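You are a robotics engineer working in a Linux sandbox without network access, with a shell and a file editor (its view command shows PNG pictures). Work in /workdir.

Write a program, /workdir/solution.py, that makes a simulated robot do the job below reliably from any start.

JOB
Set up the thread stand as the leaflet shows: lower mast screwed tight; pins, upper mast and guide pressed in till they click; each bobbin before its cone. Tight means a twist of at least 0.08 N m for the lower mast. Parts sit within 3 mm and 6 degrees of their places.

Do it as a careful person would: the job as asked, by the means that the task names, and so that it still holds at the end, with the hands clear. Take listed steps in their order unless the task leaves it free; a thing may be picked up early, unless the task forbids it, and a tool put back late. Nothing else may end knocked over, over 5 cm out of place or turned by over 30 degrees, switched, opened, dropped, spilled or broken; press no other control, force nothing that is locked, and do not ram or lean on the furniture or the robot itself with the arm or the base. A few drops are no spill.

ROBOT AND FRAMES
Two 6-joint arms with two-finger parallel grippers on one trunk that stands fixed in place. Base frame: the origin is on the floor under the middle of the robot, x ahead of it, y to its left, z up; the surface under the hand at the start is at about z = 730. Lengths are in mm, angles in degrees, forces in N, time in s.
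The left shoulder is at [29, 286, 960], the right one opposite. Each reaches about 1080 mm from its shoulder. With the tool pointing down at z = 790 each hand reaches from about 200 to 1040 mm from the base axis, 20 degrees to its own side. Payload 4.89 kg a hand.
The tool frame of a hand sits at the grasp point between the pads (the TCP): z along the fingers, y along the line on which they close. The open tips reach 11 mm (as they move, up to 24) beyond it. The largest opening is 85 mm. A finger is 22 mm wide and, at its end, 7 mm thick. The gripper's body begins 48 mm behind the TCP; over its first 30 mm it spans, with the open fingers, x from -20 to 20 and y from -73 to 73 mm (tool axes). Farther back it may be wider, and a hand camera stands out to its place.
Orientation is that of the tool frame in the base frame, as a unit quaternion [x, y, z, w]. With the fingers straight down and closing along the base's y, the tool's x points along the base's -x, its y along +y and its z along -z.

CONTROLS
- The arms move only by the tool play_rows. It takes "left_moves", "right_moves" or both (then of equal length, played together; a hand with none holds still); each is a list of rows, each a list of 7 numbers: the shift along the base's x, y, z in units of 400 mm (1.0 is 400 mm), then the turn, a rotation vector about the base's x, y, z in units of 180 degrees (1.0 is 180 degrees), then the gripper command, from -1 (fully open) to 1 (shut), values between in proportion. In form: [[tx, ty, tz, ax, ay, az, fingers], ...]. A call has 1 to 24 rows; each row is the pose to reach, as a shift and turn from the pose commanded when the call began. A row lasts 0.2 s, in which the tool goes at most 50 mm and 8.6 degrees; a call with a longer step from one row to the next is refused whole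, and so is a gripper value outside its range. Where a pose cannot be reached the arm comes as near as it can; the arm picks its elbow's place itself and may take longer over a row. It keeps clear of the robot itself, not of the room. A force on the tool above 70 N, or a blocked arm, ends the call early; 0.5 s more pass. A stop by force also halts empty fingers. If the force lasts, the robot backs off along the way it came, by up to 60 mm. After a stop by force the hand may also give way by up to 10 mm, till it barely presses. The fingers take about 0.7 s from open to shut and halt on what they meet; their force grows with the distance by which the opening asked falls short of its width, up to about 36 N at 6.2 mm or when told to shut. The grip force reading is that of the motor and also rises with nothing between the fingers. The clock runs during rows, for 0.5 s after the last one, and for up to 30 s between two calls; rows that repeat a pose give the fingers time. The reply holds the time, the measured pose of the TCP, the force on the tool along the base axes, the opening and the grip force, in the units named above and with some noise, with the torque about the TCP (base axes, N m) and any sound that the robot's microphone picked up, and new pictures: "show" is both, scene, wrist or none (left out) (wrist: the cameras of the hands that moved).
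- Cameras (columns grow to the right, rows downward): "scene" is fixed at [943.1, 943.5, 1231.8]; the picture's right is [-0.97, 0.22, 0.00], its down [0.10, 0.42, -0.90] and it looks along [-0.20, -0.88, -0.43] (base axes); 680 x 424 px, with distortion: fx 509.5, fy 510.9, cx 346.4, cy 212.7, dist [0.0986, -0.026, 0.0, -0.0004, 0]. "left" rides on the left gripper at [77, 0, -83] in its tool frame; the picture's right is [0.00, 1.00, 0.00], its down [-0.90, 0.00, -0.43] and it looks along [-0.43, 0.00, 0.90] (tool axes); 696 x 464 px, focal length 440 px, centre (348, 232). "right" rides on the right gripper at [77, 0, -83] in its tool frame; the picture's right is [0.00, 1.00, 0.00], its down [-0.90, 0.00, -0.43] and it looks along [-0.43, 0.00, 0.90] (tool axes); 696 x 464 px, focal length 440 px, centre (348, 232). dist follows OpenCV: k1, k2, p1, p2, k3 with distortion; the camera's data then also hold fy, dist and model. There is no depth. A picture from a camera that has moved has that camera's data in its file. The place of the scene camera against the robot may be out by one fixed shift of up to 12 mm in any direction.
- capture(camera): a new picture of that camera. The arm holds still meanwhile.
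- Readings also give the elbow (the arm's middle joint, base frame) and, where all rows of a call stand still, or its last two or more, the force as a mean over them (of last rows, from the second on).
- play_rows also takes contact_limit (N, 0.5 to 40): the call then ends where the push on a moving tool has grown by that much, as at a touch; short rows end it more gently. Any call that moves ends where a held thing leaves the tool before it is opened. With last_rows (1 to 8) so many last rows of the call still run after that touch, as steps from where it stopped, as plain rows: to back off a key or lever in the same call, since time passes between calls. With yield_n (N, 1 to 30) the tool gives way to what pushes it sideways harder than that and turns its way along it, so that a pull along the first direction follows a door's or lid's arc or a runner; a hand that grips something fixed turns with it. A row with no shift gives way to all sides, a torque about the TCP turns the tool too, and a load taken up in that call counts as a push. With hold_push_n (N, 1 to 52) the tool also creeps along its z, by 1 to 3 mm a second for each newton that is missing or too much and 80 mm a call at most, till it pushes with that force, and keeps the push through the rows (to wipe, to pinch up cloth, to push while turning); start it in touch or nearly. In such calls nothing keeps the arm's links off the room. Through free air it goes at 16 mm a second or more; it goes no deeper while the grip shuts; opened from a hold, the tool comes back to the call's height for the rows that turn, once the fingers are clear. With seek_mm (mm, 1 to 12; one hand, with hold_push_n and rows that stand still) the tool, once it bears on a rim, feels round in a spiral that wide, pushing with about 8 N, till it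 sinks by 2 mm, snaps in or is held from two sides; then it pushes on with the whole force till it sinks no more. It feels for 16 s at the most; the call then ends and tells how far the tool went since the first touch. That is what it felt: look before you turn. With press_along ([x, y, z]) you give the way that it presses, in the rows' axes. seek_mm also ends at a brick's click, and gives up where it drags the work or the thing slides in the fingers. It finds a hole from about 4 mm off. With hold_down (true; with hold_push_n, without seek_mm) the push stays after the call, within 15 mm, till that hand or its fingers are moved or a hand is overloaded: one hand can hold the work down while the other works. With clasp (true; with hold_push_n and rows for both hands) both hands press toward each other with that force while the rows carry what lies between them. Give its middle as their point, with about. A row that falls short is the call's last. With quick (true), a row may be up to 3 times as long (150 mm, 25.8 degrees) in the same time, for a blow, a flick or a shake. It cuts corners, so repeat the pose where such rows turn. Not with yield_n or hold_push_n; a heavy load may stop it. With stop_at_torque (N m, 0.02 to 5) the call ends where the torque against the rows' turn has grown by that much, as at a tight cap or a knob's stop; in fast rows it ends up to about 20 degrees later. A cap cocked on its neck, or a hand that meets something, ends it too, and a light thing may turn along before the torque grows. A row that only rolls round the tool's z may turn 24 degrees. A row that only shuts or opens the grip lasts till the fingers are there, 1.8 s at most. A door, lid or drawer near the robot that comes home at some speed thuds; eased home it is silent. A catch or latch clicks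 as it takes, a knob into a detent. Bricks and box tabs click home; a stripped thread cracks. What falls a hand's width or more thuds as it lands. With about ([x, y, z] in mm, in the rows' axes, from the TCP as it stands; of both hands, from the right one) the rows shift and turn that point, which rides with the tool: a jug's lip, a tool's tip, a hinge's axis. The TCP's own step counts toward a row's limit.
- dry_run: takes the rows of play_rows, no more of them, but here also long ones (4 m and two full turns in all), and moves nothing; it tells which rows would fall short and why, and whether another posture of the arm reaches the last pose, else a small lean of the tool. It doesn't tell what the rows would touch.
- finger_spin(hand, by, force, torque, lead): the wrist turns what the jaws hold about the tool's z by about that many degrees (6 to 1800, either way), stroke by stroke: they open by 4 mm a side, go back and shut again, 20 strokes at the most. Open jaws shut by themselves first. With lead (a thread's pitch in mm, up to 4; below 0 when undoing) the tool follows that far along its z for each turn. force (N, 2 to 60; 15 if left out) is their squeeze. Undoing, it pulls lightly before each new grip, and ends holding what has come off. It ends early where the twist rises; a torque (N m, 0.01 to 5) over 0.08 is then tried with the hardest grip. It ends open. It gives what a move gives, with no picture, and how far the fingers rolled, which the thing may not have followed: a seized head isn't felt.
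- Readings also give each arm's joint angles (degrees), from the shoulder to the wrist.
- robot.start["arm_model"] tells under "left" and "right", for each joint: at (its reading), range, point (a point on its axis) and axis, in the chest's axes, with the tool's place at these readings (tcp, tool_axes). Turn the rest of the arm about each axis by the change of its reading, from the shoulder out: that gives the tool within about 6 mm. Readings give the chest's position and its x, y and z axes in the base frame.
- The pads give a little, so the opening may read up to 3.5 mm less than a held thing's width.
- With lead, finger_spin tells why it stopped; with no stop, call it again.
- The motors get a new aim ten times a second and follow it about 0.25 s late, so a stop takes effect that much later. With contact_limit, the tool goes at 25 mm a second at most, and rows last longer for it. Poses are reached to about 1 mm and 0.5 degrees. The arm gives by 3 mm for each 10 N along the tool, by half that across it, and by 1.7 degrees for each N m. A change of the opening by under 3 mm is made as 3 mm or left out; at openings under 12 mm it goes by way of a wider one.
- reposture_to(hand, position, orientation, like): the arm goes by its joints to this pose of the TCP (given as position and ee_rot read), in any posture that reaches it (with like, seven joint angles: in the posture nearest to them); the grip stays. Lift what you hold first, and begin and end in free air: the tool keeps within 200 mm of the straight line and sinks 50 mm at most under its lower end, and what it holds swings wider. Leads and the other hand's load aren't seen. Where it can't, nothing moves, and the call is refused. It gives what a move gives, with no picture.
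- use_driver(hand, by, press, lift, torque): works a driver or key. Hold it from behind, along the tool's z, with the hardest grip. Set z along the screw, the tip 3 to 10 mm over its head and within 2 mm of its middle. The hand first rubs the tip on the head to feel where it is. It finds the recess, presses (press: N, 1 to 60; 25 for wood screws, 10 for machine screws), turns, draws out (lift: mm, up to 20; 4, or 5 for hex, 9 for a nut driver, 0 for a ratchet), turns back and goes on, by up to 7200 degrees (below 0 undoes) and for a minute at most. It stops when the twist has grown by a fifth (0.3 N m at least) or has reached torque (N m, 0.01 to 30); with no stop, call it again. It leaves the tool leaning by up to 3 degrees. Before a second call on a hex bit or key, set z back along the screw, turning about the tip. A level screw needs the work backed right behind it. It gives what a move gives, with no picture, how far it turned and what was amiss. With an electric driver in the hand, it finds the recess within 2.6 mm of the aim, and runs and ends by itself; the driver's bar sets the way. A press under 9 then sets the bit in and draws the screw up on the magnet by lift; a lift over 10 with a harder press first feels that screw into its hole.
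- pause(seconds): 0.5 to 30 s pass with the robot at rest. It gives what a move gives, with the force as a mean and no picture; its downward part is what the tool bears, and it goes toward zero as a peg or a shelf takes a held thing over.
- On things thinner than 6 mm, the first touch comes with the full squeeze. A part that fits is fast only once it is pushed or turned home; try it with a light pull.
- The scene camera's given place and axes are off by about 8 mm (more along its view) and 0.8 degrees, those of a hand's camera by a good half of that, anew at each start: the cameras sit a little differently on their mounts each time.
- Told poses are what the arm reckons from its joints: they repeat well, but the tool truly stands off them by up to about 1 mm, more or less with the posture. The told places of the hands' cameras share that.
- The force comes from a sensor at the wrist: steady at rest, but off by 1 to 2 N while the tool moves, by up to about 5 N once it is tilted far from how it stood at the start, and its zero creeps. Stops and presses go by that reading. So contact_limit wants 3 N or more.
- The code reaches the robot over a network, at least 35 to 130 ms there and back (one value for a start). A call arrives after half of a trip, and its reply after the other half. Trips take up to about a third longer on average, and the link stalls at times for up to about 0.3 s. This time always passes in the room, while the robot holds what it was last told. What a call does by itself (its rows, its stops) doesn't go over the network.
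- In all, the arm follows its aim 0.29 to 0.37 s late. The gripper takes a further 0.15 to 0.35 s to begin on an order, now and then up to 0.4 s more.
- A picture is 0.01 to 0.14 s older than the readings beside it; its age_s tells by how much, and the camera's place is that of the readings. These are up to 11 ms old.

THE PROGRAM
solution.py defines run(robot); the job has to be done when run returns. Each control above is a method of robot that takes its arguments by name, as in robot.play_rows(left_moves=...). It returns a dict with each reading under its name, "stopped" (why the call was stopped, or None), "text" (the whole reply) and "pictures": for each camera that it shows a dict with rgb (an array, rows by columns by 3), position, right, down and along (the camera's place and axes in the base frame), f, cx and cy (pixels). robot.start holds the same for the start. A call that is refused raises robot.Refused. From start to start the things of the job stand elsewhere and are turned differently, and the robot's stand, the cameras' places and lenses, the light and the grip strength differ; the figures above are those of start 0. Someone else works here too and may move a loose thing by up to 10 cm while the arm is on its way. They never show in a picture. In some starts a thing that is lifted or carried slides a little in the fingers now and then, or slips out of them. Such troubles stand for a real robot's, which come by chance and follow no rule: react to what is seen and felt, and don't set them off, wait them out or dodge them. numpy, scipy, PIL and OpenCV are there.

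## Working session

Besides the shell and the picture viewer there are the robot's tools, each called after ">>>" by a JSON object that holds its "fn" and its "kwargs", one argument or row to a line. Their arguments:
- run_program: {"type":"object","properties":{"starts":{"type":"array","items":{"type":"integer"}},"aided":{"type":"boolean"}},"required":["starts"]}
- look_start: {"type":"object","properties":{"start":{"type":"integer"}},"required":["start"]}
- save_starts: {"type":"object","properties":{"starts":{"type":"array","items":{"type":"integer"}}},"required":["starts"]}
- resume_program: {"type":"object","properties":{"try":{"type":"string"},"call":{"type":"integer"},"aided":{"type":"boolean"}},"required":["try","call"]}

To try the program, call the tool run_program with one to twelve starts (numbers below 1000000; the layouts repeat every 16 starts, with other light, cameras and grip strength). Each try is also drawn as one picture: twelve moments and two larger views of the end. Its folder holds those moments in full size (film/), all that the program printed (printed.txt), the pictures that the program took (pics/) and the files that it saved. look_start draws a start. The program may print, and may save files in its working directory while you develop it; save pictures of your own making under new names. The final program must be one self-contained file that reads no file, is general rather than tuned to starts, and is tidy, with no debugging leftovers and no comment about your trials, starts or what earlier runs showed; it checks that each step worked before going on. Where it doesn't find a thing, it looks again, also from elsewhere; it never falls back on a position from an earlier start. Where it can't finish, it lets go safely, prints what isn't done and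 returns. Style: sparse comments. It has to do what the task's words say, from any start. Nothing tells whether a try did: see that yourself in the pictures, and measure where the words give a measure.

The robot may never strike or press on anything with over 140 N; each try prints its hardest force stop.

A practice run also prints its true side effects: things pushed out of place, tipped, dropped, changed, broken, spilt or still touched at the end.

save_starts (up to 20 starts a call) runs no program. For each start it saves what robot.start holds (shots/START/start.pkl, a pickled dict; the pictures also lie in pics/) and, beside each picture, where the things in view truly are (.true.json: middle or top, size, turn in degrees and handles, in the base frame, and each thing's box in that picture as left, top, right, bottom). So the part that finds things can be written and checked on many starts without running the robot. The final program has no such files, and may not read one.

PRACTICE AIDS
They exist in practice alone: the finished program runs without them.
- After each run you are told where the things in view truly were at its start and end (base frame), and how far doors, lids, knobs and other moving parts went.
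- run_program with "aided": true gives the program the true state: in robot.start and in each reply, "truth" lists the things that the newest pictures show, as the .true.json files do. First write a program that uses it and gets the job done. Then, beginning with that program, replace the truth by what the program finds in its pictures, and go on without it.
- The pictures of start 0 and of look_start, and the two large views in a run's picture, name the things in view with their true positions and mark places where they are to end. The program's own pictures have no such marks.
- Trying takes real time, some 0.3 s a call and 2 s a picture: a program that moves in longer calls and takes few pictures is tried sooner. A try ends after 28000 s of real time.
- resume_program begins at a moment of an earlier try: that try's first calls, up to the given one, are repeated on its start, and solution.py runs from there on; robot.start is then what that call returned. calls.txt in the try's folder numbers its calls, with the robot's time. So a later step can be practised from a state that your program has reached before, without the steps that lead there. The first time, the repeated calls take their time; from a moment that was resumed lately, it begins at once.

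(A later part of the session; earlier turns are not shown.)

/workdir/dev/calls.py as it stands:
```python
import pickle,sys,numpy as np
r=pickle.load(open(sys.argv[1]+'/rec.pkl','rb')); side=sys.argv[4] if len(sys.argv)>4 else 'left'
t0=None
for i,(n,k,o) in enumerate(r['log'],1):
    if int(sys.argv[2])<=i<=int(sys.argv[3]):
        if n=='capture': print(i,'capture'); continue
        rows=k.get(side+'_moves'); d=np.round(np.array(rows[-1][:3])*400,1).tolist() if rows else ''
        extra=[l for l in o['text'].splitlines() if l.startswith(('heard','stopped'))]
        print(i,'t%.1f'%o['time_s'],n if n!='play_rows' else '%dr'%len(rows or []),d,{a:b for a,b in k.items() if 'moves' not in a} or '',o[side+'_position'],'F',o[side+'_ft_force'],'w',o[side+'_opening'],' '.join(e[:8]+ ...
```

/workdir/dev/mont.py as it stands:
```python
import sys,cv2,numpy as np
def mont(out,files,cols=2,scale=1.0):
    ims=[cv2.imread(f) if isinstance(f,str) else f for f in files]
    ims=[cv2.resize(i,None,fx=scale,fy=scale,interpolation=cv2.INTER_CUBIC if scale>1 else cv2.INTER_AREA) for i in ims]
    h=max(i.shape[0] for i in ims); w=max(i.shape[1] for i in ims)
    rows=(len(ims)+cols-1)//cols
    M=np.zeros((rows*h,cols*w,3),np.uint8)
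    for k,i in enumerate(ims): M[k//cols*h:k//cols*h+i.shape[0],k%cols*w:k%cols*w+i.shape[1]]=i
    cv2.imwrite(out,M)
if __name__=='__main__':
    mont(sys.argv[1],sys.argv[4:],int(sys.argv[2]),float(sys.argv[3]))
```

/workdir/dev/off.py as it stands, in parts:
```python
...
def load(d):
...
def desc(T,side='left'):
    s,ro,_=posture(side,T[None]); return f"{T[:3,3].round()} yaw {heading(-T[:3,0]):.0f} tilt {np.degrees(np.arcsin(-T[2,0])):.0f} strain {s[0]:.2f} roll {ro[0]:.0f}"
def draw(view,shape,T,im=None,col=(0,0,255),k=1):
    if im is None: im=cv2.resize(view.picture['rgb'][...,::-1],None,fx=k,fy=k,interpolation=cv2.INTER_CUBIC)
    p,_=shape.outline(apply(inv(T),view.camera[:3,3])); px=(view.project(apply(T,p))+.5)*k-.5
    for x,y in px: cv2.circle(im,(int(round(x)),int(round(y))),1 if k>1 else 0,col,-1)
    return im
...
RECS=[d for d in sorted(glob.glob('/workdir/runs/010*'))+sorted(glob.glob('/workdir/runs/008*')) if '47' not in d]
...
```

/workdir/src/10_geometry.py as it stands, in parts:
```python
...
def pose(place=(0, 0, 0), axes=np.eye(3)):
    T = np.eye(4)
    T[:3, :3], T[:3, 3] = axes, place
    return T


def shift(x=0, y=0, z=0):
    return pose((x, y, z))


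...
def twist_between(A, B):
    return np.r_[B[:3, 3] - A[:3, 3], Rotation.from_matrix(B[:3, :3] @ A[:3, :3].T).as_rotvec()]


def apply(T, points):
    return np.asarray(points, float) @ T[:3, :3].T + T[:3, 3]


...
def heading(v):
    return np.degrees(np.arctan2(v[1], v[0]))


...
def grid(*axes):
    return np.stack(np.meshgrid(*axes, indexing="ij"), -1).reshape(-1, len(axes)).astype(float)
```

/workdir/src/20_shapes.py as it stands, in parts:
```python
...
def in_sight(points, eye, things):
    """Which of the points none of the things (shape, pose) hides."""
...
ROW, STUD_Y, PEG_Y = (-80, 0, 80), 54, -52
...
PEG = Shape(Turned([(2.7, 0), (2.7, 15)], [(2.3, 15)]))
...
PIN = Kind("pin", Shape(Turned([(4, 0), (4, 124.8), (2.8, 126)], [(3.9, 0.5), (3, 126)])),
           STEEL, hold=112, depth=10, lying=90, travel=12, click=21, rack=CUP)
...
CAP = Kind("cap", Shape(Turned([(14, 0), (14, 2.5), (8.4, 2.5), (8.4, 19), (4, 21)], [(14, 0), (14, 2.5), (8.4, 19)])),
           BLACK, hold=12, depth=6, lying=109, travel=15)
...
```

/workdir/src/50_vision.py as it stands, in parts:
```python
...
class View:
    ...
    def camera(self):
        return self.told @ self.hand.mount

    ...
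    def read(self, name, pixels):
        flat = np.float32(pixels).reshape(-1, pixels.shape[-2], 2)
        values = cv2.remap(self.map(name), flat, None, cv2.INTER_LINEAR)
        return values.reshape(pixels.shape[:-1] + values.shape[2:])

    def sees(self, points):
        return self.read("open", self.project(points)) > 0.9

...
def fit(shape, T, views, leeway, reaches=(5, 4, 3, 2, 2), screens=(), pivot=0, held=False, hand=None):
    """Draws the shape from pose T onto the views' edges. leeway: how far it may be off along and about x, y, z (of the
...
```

View /workdir/runs/016_start13/film.png

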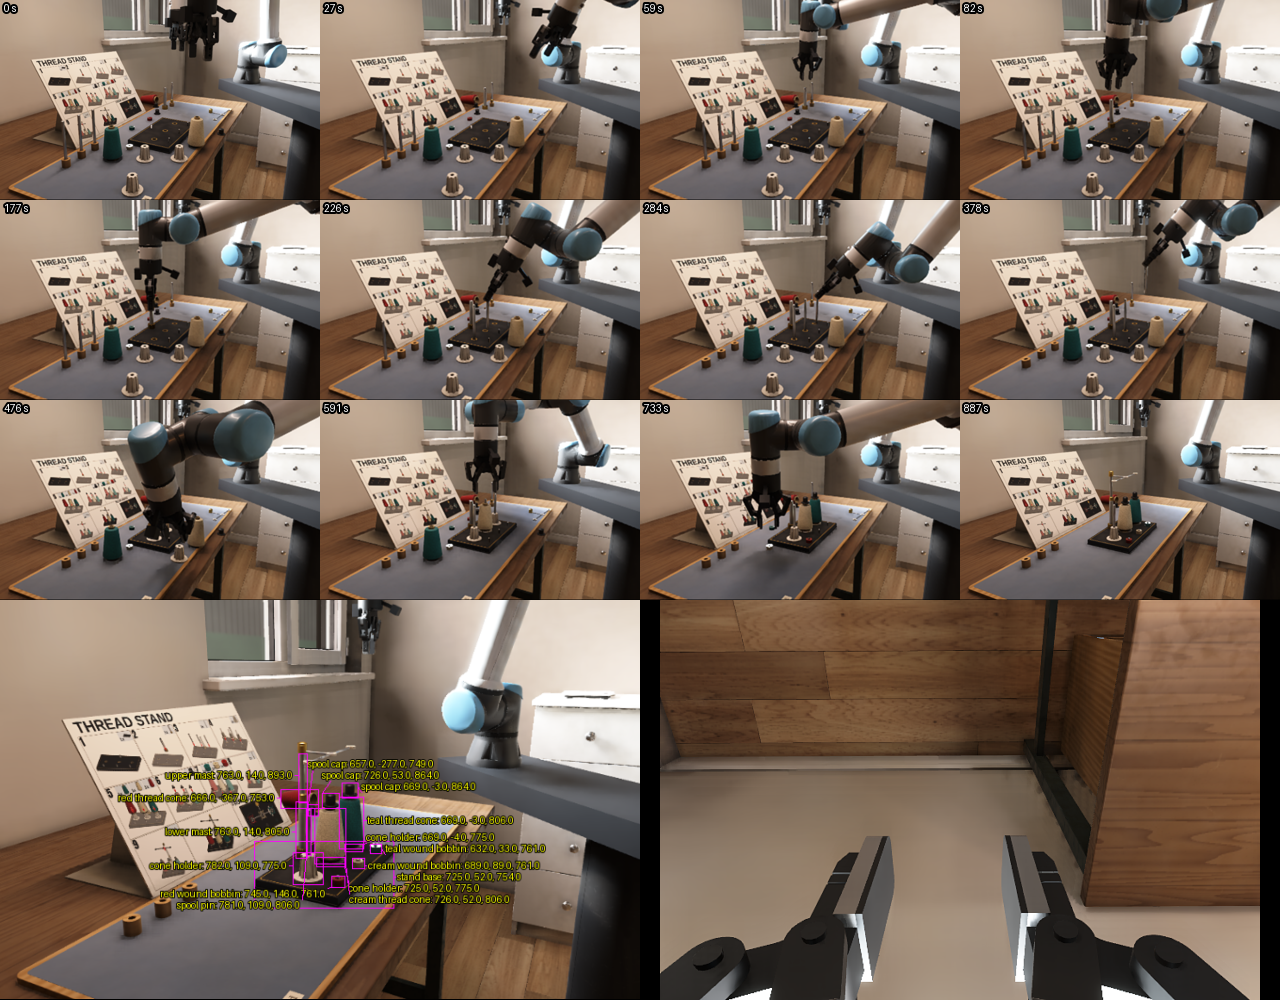

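```bash
cd /workdir && python3 dev/calls.py runs/016_start13 206 216 right | cut -c1-150; python3 -c "
import pickle
r=pickle.load(open('runs/016_start13/rec.pkl','rb'))
for c in (206,208,211,214):
    o=r['log'][c-1][2]
    if 'right_ee_rot' in o: print(c,o['right_ee_rot'],o['right_joint angles'],o['right_elbow'])
import numpy as np
print(r['mat'].round(2))
"
```

```text
206 t538.7 7r [-51.6, 76.4, -27.8]  [691.3, 107.6, 925.1] F [-0.7, 0.2, -0.3] w 85.1 
207 capture
208 t544.6 24r [34.8, -548.6, -127.6]  [697.5, -426.1, 985.7] F [1.6, 0.3, 1.7] w 59.1 stopped ..pose is now the measured one
209 t546.7 8r [41.5, -49.8, 26.5]  [696.0, -434.1, 992.1] F [1.3, 0.3, 1.4] w 59.1 stopped ..pose is now the measured one
210 t548.8 8r [41.5, -49.8, 26.4]  [695.0, -445.1, 998.8] F [1.5, 0.5, 2.0] w 59.1 stopped ..pose is now the measured one
211 t550.3 8r [41.5, -49.8, 26.4]  [700.0, -450.8, 1008.3] F [0.5, 1.2, 2.3] w 59.1 stopped ..pose is now the measured one
212 t552.1 8r [41.8, -50.0, 25.6]  [692.5, -441.7, 1013.1] F [1.9, -0.2, 2.2] w 59.1 stopped ..pose is now the measured one
213 t553.3 8r [42.2, -50.4, 24.1]  [699.1, -449.1, 1018.4] F [1.3, 0.6, 1.4] w 59.1 stopped ..pose is now the measured one
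214 t555.0 8r [42.4, -50.2, 24.0]  [687.1, -449.5, 1018.7] F [1.7, 0.4, 2.1] w 59.1 stopped ..pose is now the measured one
215 t560.0 20r [-26.5, 612.4, -130.5]  [660.4, 163.1, 888.3] F [-0.8, 0.5, 0.2] w 59.1 
216 capture
206 [0.49, 0.862, -0.064, 0.113] [34.9, 52.4, 0.0, 46.2, 97.4, 104.9, 94.3] [332.0, -222.2, 1220.0]
208 [0.346, 0.755, 0.241, -0.503] [-22.5, 57.0, 0.0, 36.4, 28.2, 64.5, 10.3] [392.0, -549.9, 1191.9]
211 [0.346, 0.75, 0.241, -0.509] [-24.1, 60.2, 0.0, 27.4, 21.2, 65.8, 9.6] [399.9, -563.9, 1171.0]
214 [0.347, 0.741, 0.242, -0.522] [-24.4, 57.8, 0.0, 31.1, 20.7, 66.1, 9.4] [390.9, -561.9, 1185.9]
[[-7.1000e-01  7.1000e-01  0.0000e+00  7.3969e+02]
 [-7.1000e-01 -7.1000e-01 -0.0000e+00  3.5510e+01]
 [-0.0000e+00 -0.0000e+00  1.0000e+00  7.3824e+02]
 [ 0.0000e+00  0.0000e+00  0.0000e+00  1.0000e+00]]
```

```bash
cd /workdir && cat > /tmp/a.py <<'EOF'
exec(open('/workdir/dev/off.py').read())
ims=[]
for d in ('runs/016_start13','runs/015_start1','runs/012_start0','runs/010_start40'):
    if not os.path.exists(d): d=RECS[0]
    r=pickle.load(open(d+'/rec.pkl','rb')); p=r['start']['pictures']['scene']; M=r['mat']
    im=cv2.resize(p['rgb'][...,::-1],None,fx=1.15,fy=1.15)
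    def pr(P):
        q=(apply(M,P)-p['position'])@np.c_[p['right'],p['down'],p['along']]; q=q[q[:,2]>50]; x=q[:,:2]/q[:,2:]; r2=(x**2).sum(1,keepdims=True); k=p.get('dist',[0,0]); x=(x*(1+k[0]*r2+k[1]*r2**2))[r2[:,0]<1]
        return (x*p['f']+[p['cx'],p['cy']])*1.15
    for P,c in ((grid(range(-1000,1500,20),[-205,495,570],[-8]),(0,0,255)),(grid([-700,-600,600,700],range(-200,500,20),[-8]),(0,255,0)),(grid(range(-1000,1500,20),[570],[200,300]),(255,0,0))):
        for x,y in pr(P): cv2.circle(im,(int(x),int(y)),1,c,-1)
    ims.append(im); print(d,M[:3,3].round(),heading(M[:3,0]).round())
cv2.imwrite('/tmp/a.png',np.vstack([np.hstack(ims[:2]),np.hstack(ims[2:])]))
EOF
python3 /tmp/a.py
```

```text
runs/016_start13 [740.  36. 738.] -135.0
runs/015_start1 [451. 553. 738.] -90.0
runs/012_start0 [740. 106. 738.] -135.0
runs/010_start40 [744.  35. 735.] -135.0
```

View /tmp/a.png

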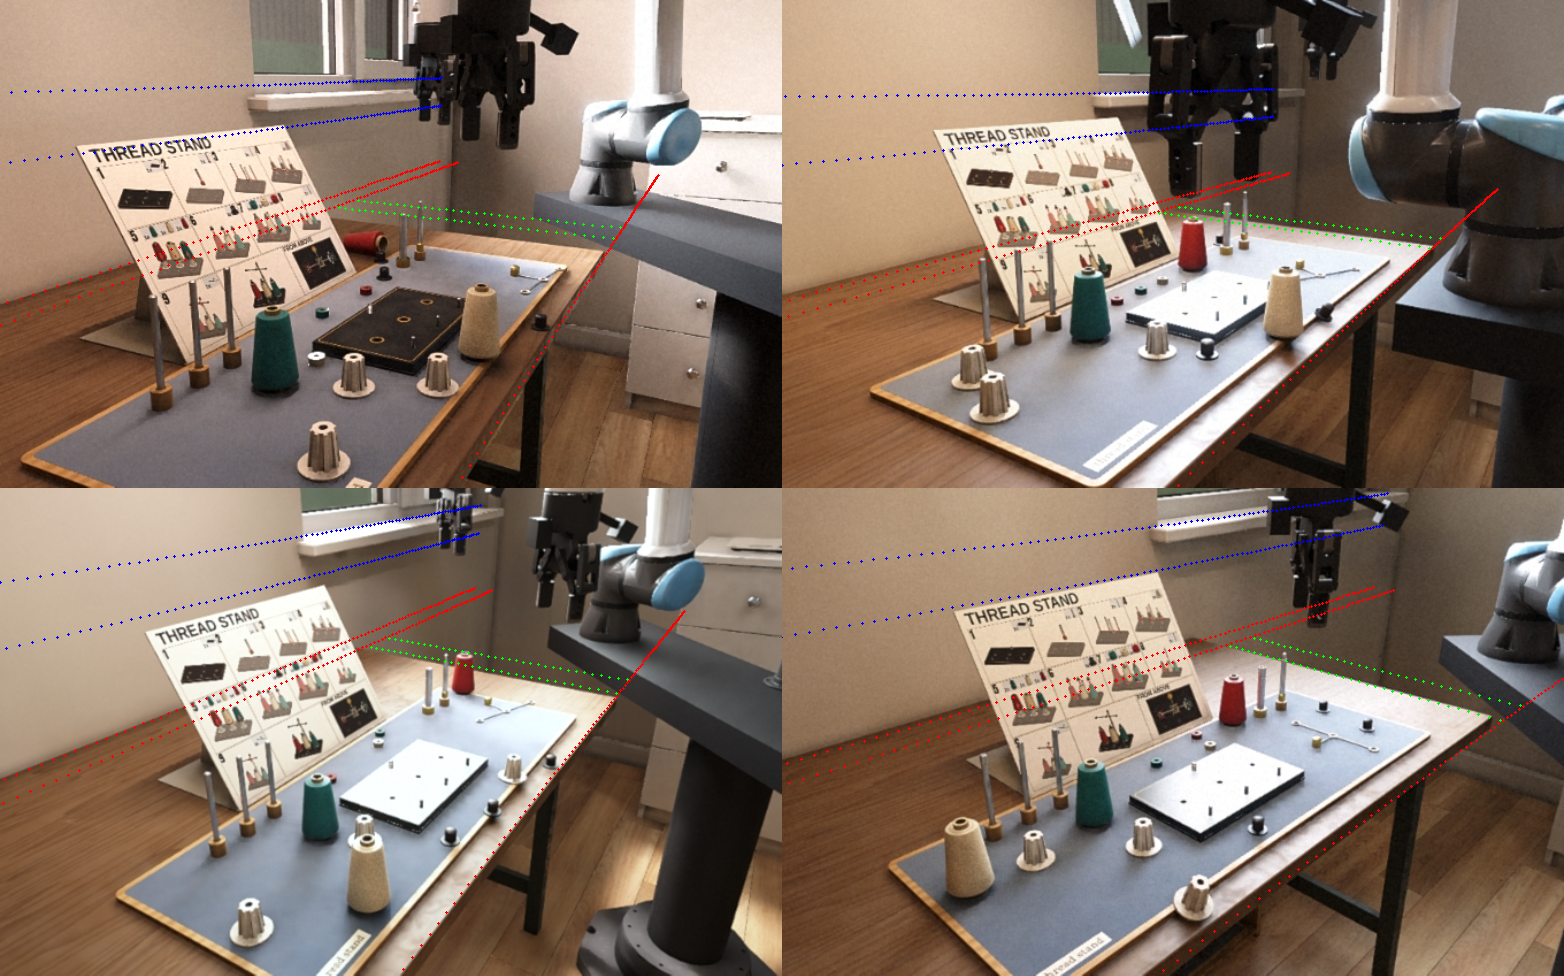

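```bash
cd /workdir && cat > /tmp/a.py <<'EOF'
exec(open('/workdir/dev/off.py').read())
j,V,r=load('runs/015_start1')
ims=[]
for i in (31,37,64,69):
    v=V[i]; k=j.parts[v.rec['load'][0]].kind; im=draw(v,k.shape,v.tool@v.rec['load'][1],col=(0,255,0))
    for x in ROW:
        draw(v,PIN.shape,v.rec['stand']@shift(x,0,-12),im); draw(v,PEG,v.rec['stand']@shift(x,-52,0),im)
    ims.append(im); print(i,desc(v.tool))
cv2.imwrite('/tmp/a.png',np.vstack([np.hstack(ims[:2]),np.hstack(ims[2:])]))
st=V[64].rec['stand']
for c in range(339,345):
    n,k,o=r['log'][c-1]; T=inv(st)@pose(o['left_position'],Rotation.from_quat(o['left_ee_rot']).as_matrix())
    print(c,T[:3,3],'x',T[:3,0],'z',T[:3,2],'F',st[:3,:3].T@o['left_ft_force'],'M',st[:3,:3].T@o['left_ft_torque'])
print()
for c in range(134,139):
    n,k,o=r['log'][c-1]; T=inv(st)@pose(o['left_position'],Rotation.from_quat(o['left_ee_rot']).as_matrix())
    print(c,T[:3,3],'x',T[:3,0],'z',T[:3,2],'F',st[:3,:3].T@o['left_ft_force'],'M',st[:3,:3].T@o['left_ft_torque'],o['text'].splitlines()[-1][-150:] if 'seek_mm' in k else '')
EOF
python3 /tmp/a.py; grep -n "holder" runs/015_start1/printed.txt | head -5 | cut -c1-330
```

```text
31 [393. 599. 919.] yaw 150 tilt -50 strain 0.38 roll 57
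37 [393. 600. 914.] yaw 149 tilt -50 strain 0.38 roll 57
64 [373. 475. 831.] yaw -15 tilt 0 strain 0.49 roll -50
69 [373. 476. 831.] yaw -0 tilt -0 strain 0.48 roll -35
339 [ 79.89 -52.37  76.67] x [-0.26 -0.97  0.  ] z [-0. -0. -1.] F [ 0.3 -0.6  0. ] M [0.09 0.06 0.03]
340 [ 80.64 -51.83  44.97] x [-0.26 -0.97  0.  ] z [-0. -0. -1.] F [ 0.6 -0.7  0.6] M [0.11 0.1  0.02]
341 [ 80.75 -52.05  40.57] x [-0.26 -0.97  0.  ] z [-0. -0. -1.] F [ 0.7 -0.6  0.4] M [0.09 0.11 0.02]
342 [ 80.46 -53.77  36.67] x [-0.26 -0.97 -0.02] z [ 0.    0.02 -1.  ] F [1.1  0.81 1.  ] M [0.02 0.12 0.03]
343 [ 80.36 -53.47  36.27] x [-0.25 -0.97 -0.02] z [ 0.    0.02 -1.  ] F [ 0.6  -1.5   0.71] M [0.25 0.11 0.02]
344 [ 80.63 -53.7   50.87] x [-0.25 -0.97 -0.02] z [ 0.    0.02 -1.  ] F [ 0.8  -1.4  -0.09] M [0.22 0.14 0.01]

134 [ -6.21 -11.33 164.42] x [0.32 0.56 0.76] z [ 0.38  0.66 -0.65] F [ 2.7   3.6  -1.51] M [-0.23  0.22  0.07] 
135 [ -5.79 -11.96 158.42] x [0.32 0.56 0.76] z [ 0.38  0.66 -0.65] F [ 3.2   3.7  -1.71] M [-0.2   0.26  0.13] 
136 [ -6.19 -11.48 153.92] x [0.32 0.56 0.76] z [ 0.38  0.66 -0.65] F [ 3.2   3.4  -0.11] M [-0.22  0.29  0.14] 
137 [-11.39  -9.29 153.2 ] x [0.32 0.56 0.77] z [ 0.38  0.66 -0.64] F [3.59 3.83 5.89] M [-0.21  0.33  0.17] chest axes: [[1.0, 0.0, 0.0001], [0.0, 1.0, 0.0001], [-0.0001, -0.0001, 1.0]]
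138 [-11.    -8.85 161.4 ] x [0.32 0.56 0.76] z [ 0.38  0.66 -0.65] F [ 3.9   3.09 -2.51] M [-0.07  0.29  0.22] 
16:plan cone holder left cost 1.5 tilt 30 tip 23.1 [v27 c110] close 0.80 [ 0.  -0.2 -0.1] 0.0 grip 26.4/26.4 33N
18:plan cone holder left cost 4.4 tilt -50 tip 24.9 [v30 c127] close 0.83 [ 0.   0.3 -0.2] 0.0 grip 26.8/26.4 34N
19: [v31 c133] hand 0.73 0.73 [1.  0.3 0.5] 0.1   stand 0.91 [-0.1 -0.1  0. ]  sunk -0.3 [3.4, -3.2, -0.1]  SEEK 0.4 [ 2.6  5.3 -0.4] 416.7 cone holder: it doesn't go in
20: [v32 c140] hand 0.62 0.78 [ 1.1  0.1 -0.8] -1.7 SLID  stand 0.92 [-0.2  0.2  0. ]  sunk -1.5 [4.3, -3.7, -0.2]  SEEK -0.9 [2.5 6.2 0.9] 443.7 cone holder: it doesn't go in
21:cone holder: it can't be put there with this grip
```

View /tmp/a.png

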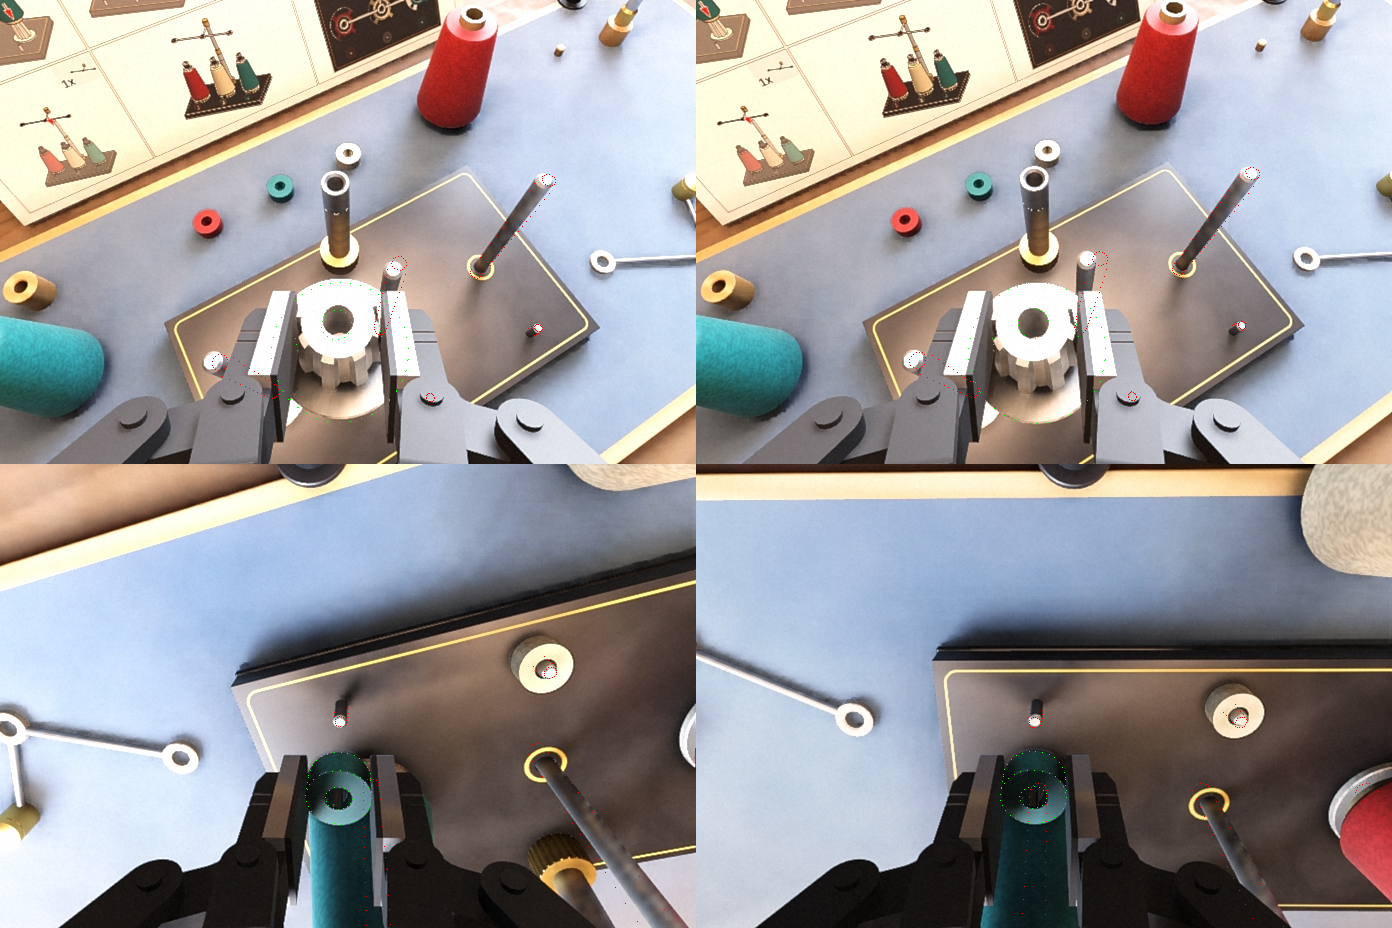

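```bash
cd /workdir && cat > /tmp/a.py <<'EOF'
exec(open('/workdir/dev/off.py').read())
def P(o,s): return pose(o[s+'_position'],Rotation.from_quat(o[s+'_ee_rot']).as_matrix())
for d in ('runs/012_start0','runs/015_start1','runs/016_start13'):
    j,V,r=load(d); D=[]
    for v in V:
        o=r['log'][v.rec['call']-2][2]; s=v.hand.side
        if s+'_position' in o and s=='left':
            t=twist_between(np.eye(4),inv(P(o,s))@v.tool); D.append(np.r_[t[:3],np.degrees(t[3:])])
    print(d,'view.tool in TCP: mean',np.mean(D,0),'sd',np.std(D,0))
    # lateral drift in vertical moves
    E={}
    for (n0,k0,o0),(n,k,o) in zip(r['log'],r['log'][1:]):
        if n=='play_rows' and 'left_moves' in k and n0=='play_rows' and 'hold_push_n' not in k and 'contact_limit' not in k0:
            row=np.array(k['left_moves'][-1]); by=row[:3]*400
            if norm(row[3:6])<1e-4 and norm(by[:2])<2 and by[2]<-3:
                e=np.array(o['left_position'])-o0['left_position']-by
                E.setdefault('feel' if 'contact_limit' in k else 'short' if by[2]>-9 else 'long',[]).append(e[:2])
    for k,e in E.items(): print('  ',k,len(e),np.sort(norm(e,axis=1)).round(1))
    for x in ROW:
        out=[]
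        for i,v in enumerate(V):
            st=v.rec['stand']
            if st is None: continue
            pin=[T for (T,s),p in zip(v.rec['parts'],j.parts) if s and p.kind is PIN and norm(T[:2,3]-apply(st,[x,0,0])[:2])<5]
            cone=[T for (T,s),p in zip(v.rec['parts'],j.parts) if s and p.kind is CAP and norm(T[:2,3]-apply(st,[x,0,0])[:2])<5]
            top=apply(st,[x,0,114])
            if pin and not cone and v.sees(top[None])[0] and norm(v.camera[:3,3]-top)<260:
                scr=[(p.kind.shape,T) for (T,s),p in zip(v.rec['parts'],j.parts) if T is not None and T is not pin[0]]
                if v.rec['load']: scr.append((j.parts[v.rec['load'][0]].kind.shape,v.tool@v.rec['load'][1]))
                if not in_sight(top[None],v.camera[:3,3],scr)[0]: continue
                T,s=fit(PIN.shape,st@shift(x,0,-12),[v],(.3,.3,.1,1.5,1.5,.1),(16,12,8,6,4,3,2),scr,pivot=8)
                if s>.55: out.append('%d:%s'%(i,(apply(inv(st)@T,126*Z)[:2]-[x,0]).round(1)))
        print('   pin',x,' '.join(out))
EOF
python3 /tmp/a.py
```

```text
runs/012_start0 view.tool in TCP: mean [-0.36 -0.21 -0.08  0.01 -0.06 -0.01] sd [0.44 0.3  0.18 0.07 0.06 0.05]
   feel 33 [0.  0.1 0.1 0.1 0.1 0.2 0.2 0.2 0.2 0.2 0.2 0.2 0.2 0.2 0.2 0.3 0.3 0.4 0.4 0.4 0.4 0.4 0.4 0.4 0.4 0.4 0.4 0.5 0.5 0.6 0.7 0.9 1. ]
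   short 9 [0.1 0.1 0.1 0.2 0.2 0.2 0.2 0.5 0.7]
   long 10 [0.  0.1 0.1 0.1 0.1 0.3 0.4 0.4 0.6 1.2]
   pin -80 28:[ 0.2 -0.7] 36:[ 0.  -0.8] 42:[-0.  -0.3] 43:[-2.2 -1.1] 46:[-2.4 -1.8] 50:[-2.3 -2.2] 58:[-1.4 -1.4] 59:[-1.6 -1.4] 62:[-2.3 -1.5] 63:[-2.  -1.2]
   pin 0 35:[ 2.7 -2.6] 42:[-0.   0.8] 50:[-0.1  0.7] 51:[-2.4 -1. ] 62:[-3.8 -1.2] 63:[-1.8  3.9] 67:[-1.4  3.7] 71:[-1.  3.]
   pin 80 50:[ 0.  -1.1] 54:[-0.2 -0.7] 55:[ 4.3 -0.1] 66:[ 0.2 -0.2] 67:[ 0.8 -0.1] 78:[-0.6 -0.9]
runs/015_start1 view.tool in TCP: mean [-0.29  0.19  0.03 -0.01 -0.1  -0.02] sd [0.37 0.35 0.2  0.05 0.05 0.04]
   feel 59 [0.  0.  0.  0.1 0.1 0.1 0.1 0.1 0.1 0.1 0.1 0.1 0.1 0.1 0.1 0.1 0.2 0.2 0.2 0.2 0.2 0.2 0.2 0.2 0.3 0.3 0.3 0.3 0.3 0.3 0.3 0.3 0.3 0.3 0.4 0.4 0.4 0.4 0.4 0.4 0.4 0.4
 0.4 0.4 0.4 0.5 0.5 0.5 0.5 0.6 0.6 0.6 0.7 0.7 0.7 0.7 1.1 1.3 1.5]
   short 20 [0.1 0.2 0.2 0.3 0.3 0.3 0.4 0.4 0.4 0.4 0.5 0.5 0.5 0.5 0.6 0.6 0.6 0.6 0.7 1. ]
   long 16 [0.  0.2 0.2 0.2 0.3 0.4 0.4 0.5 0.6 0.6 0.6 0.7 0.7 0.8 1.  1. ]
   pin -80 22:[-1.7  0.5] 23:[-1.3  0.5] 28:[-1.3  0.4] 29:[1. 3.] 40:[-1.6  1.8] 46:[-1.1  1.6] 47:[-0.6  1.3] 52:[-1.4  1.6]
   pin 0 25:[-3.7 -0.7] 26:[-2.7 -0.3] 31:[-3.1 -0.8] 32:[-5.3  1. ] 35:[-4.6  2.1] 36:[-4.3  2. ] 37:[-4.5  2.9] 40:[-4.4  3.8] 43:[-0.7  4.4] 46:[-4.  4.] 47:[-5.4  2.8] 52:[-3.7  3.7] 53:[-3.5  4.2] 56:[-3.5  3.7] 77:[-0.4 -1.8] 78:[-0.9 -1. ] 80:[-0.4 -1.5]
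   pin 80 31:[-0.9  1.1] 32:[-1.  1.] 35:[-0.8  1.2] 36:[-0.3  1. ] 37:[-0.9  0.6] 40:[-0.7  1.2] 43:[-1.1  0.3] 44:[2.7 2.9] 49:[-0.1  1.1] 50:[-0.5  0.7] 55:[-0.6  0.9]
runs/016_start13 view.tool in TCP: mean [-0.15  0.24  0.13  0.03 -0.06  0.02] sd [0.46 0.39 0.21 0.07 0.05 0.05]
   short 10 [0.  0.1 0.2 0.5 0.5 0.6 0.7 0.7 0.8 1. ]
   feel 22 [0.  0.  0.1 0.1 0.1 0.1 0.1 0.1 0.2 0.2 0.2 0.2 0.2 0.3 0.4 0.4 0.5 0.5 0.5 0.6 0.7 1. ]
   long 8 [0.1 0.2 0.2 0.2 0.4 0.5 0.7 0.9]
   pin -80 22:[ 3.1 -3.9] 23:[ 2.4 -3.1] 33:[0.6 0. ] 34:[-2.7 -3.2] 36:[ 2.6 -3.5] 41:[ 1.4 -1.4] 45:[ 0.6 -1.6] 47:[ 0.2 -1.6] 51:[ 0.9 -0.7] 71:[ 1.4 -1.1] 74:[ 0.9 -0.7]
   pin 0 25:[ 3.6 -4.7] 26:[ 2.6 -3.6] 27:[ 1.4 -3.2] 30:[ 3.4 -4.2] 31:[ 2.4 -4.1] 33:[-2.6 -1.4] 36:[-0.5 -2.7] 37:[-0.8  1.1] 39:[-0.3 -0.9] 44:[-0.2 -1.5] 45:[ 0.  -0.5] 46:[ 3.3 -1.2] 47:[-0.3 -0.6] 48:[-0.2  0.3] 50:[ 0.1 -0.2] 51:[0.7 0.4] 54:[-0.3 -1.2] 56:[ 0.4 -0.2]
   pin 80 36:[-1.  0.] 39:[-0.4  2.2] 40:[-1.4 -6.5] 45:[ 0.2 -2.1] 46:[ 2.3 -2.6] 47:[ 0.1 -2.1] 53:[ 0.1 -2.1] 54:[-0.8 -0.9] 57:[-1.7 -0.8] 59:[-0.2 -0.3]
```

```bash
cd /workdir; ls; wc -l src/*.py
```

```text
dev
pics
runs
shots
solution.py
src
start0
   71 src/10_geometry.py
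  193 src/20_shapes.py
  177 src/30_arm.py
  107 src/40_room.py
  241 src/50_vision.py
  231 src/60_job.py
  339 src/70_job.py
 1359 total
```

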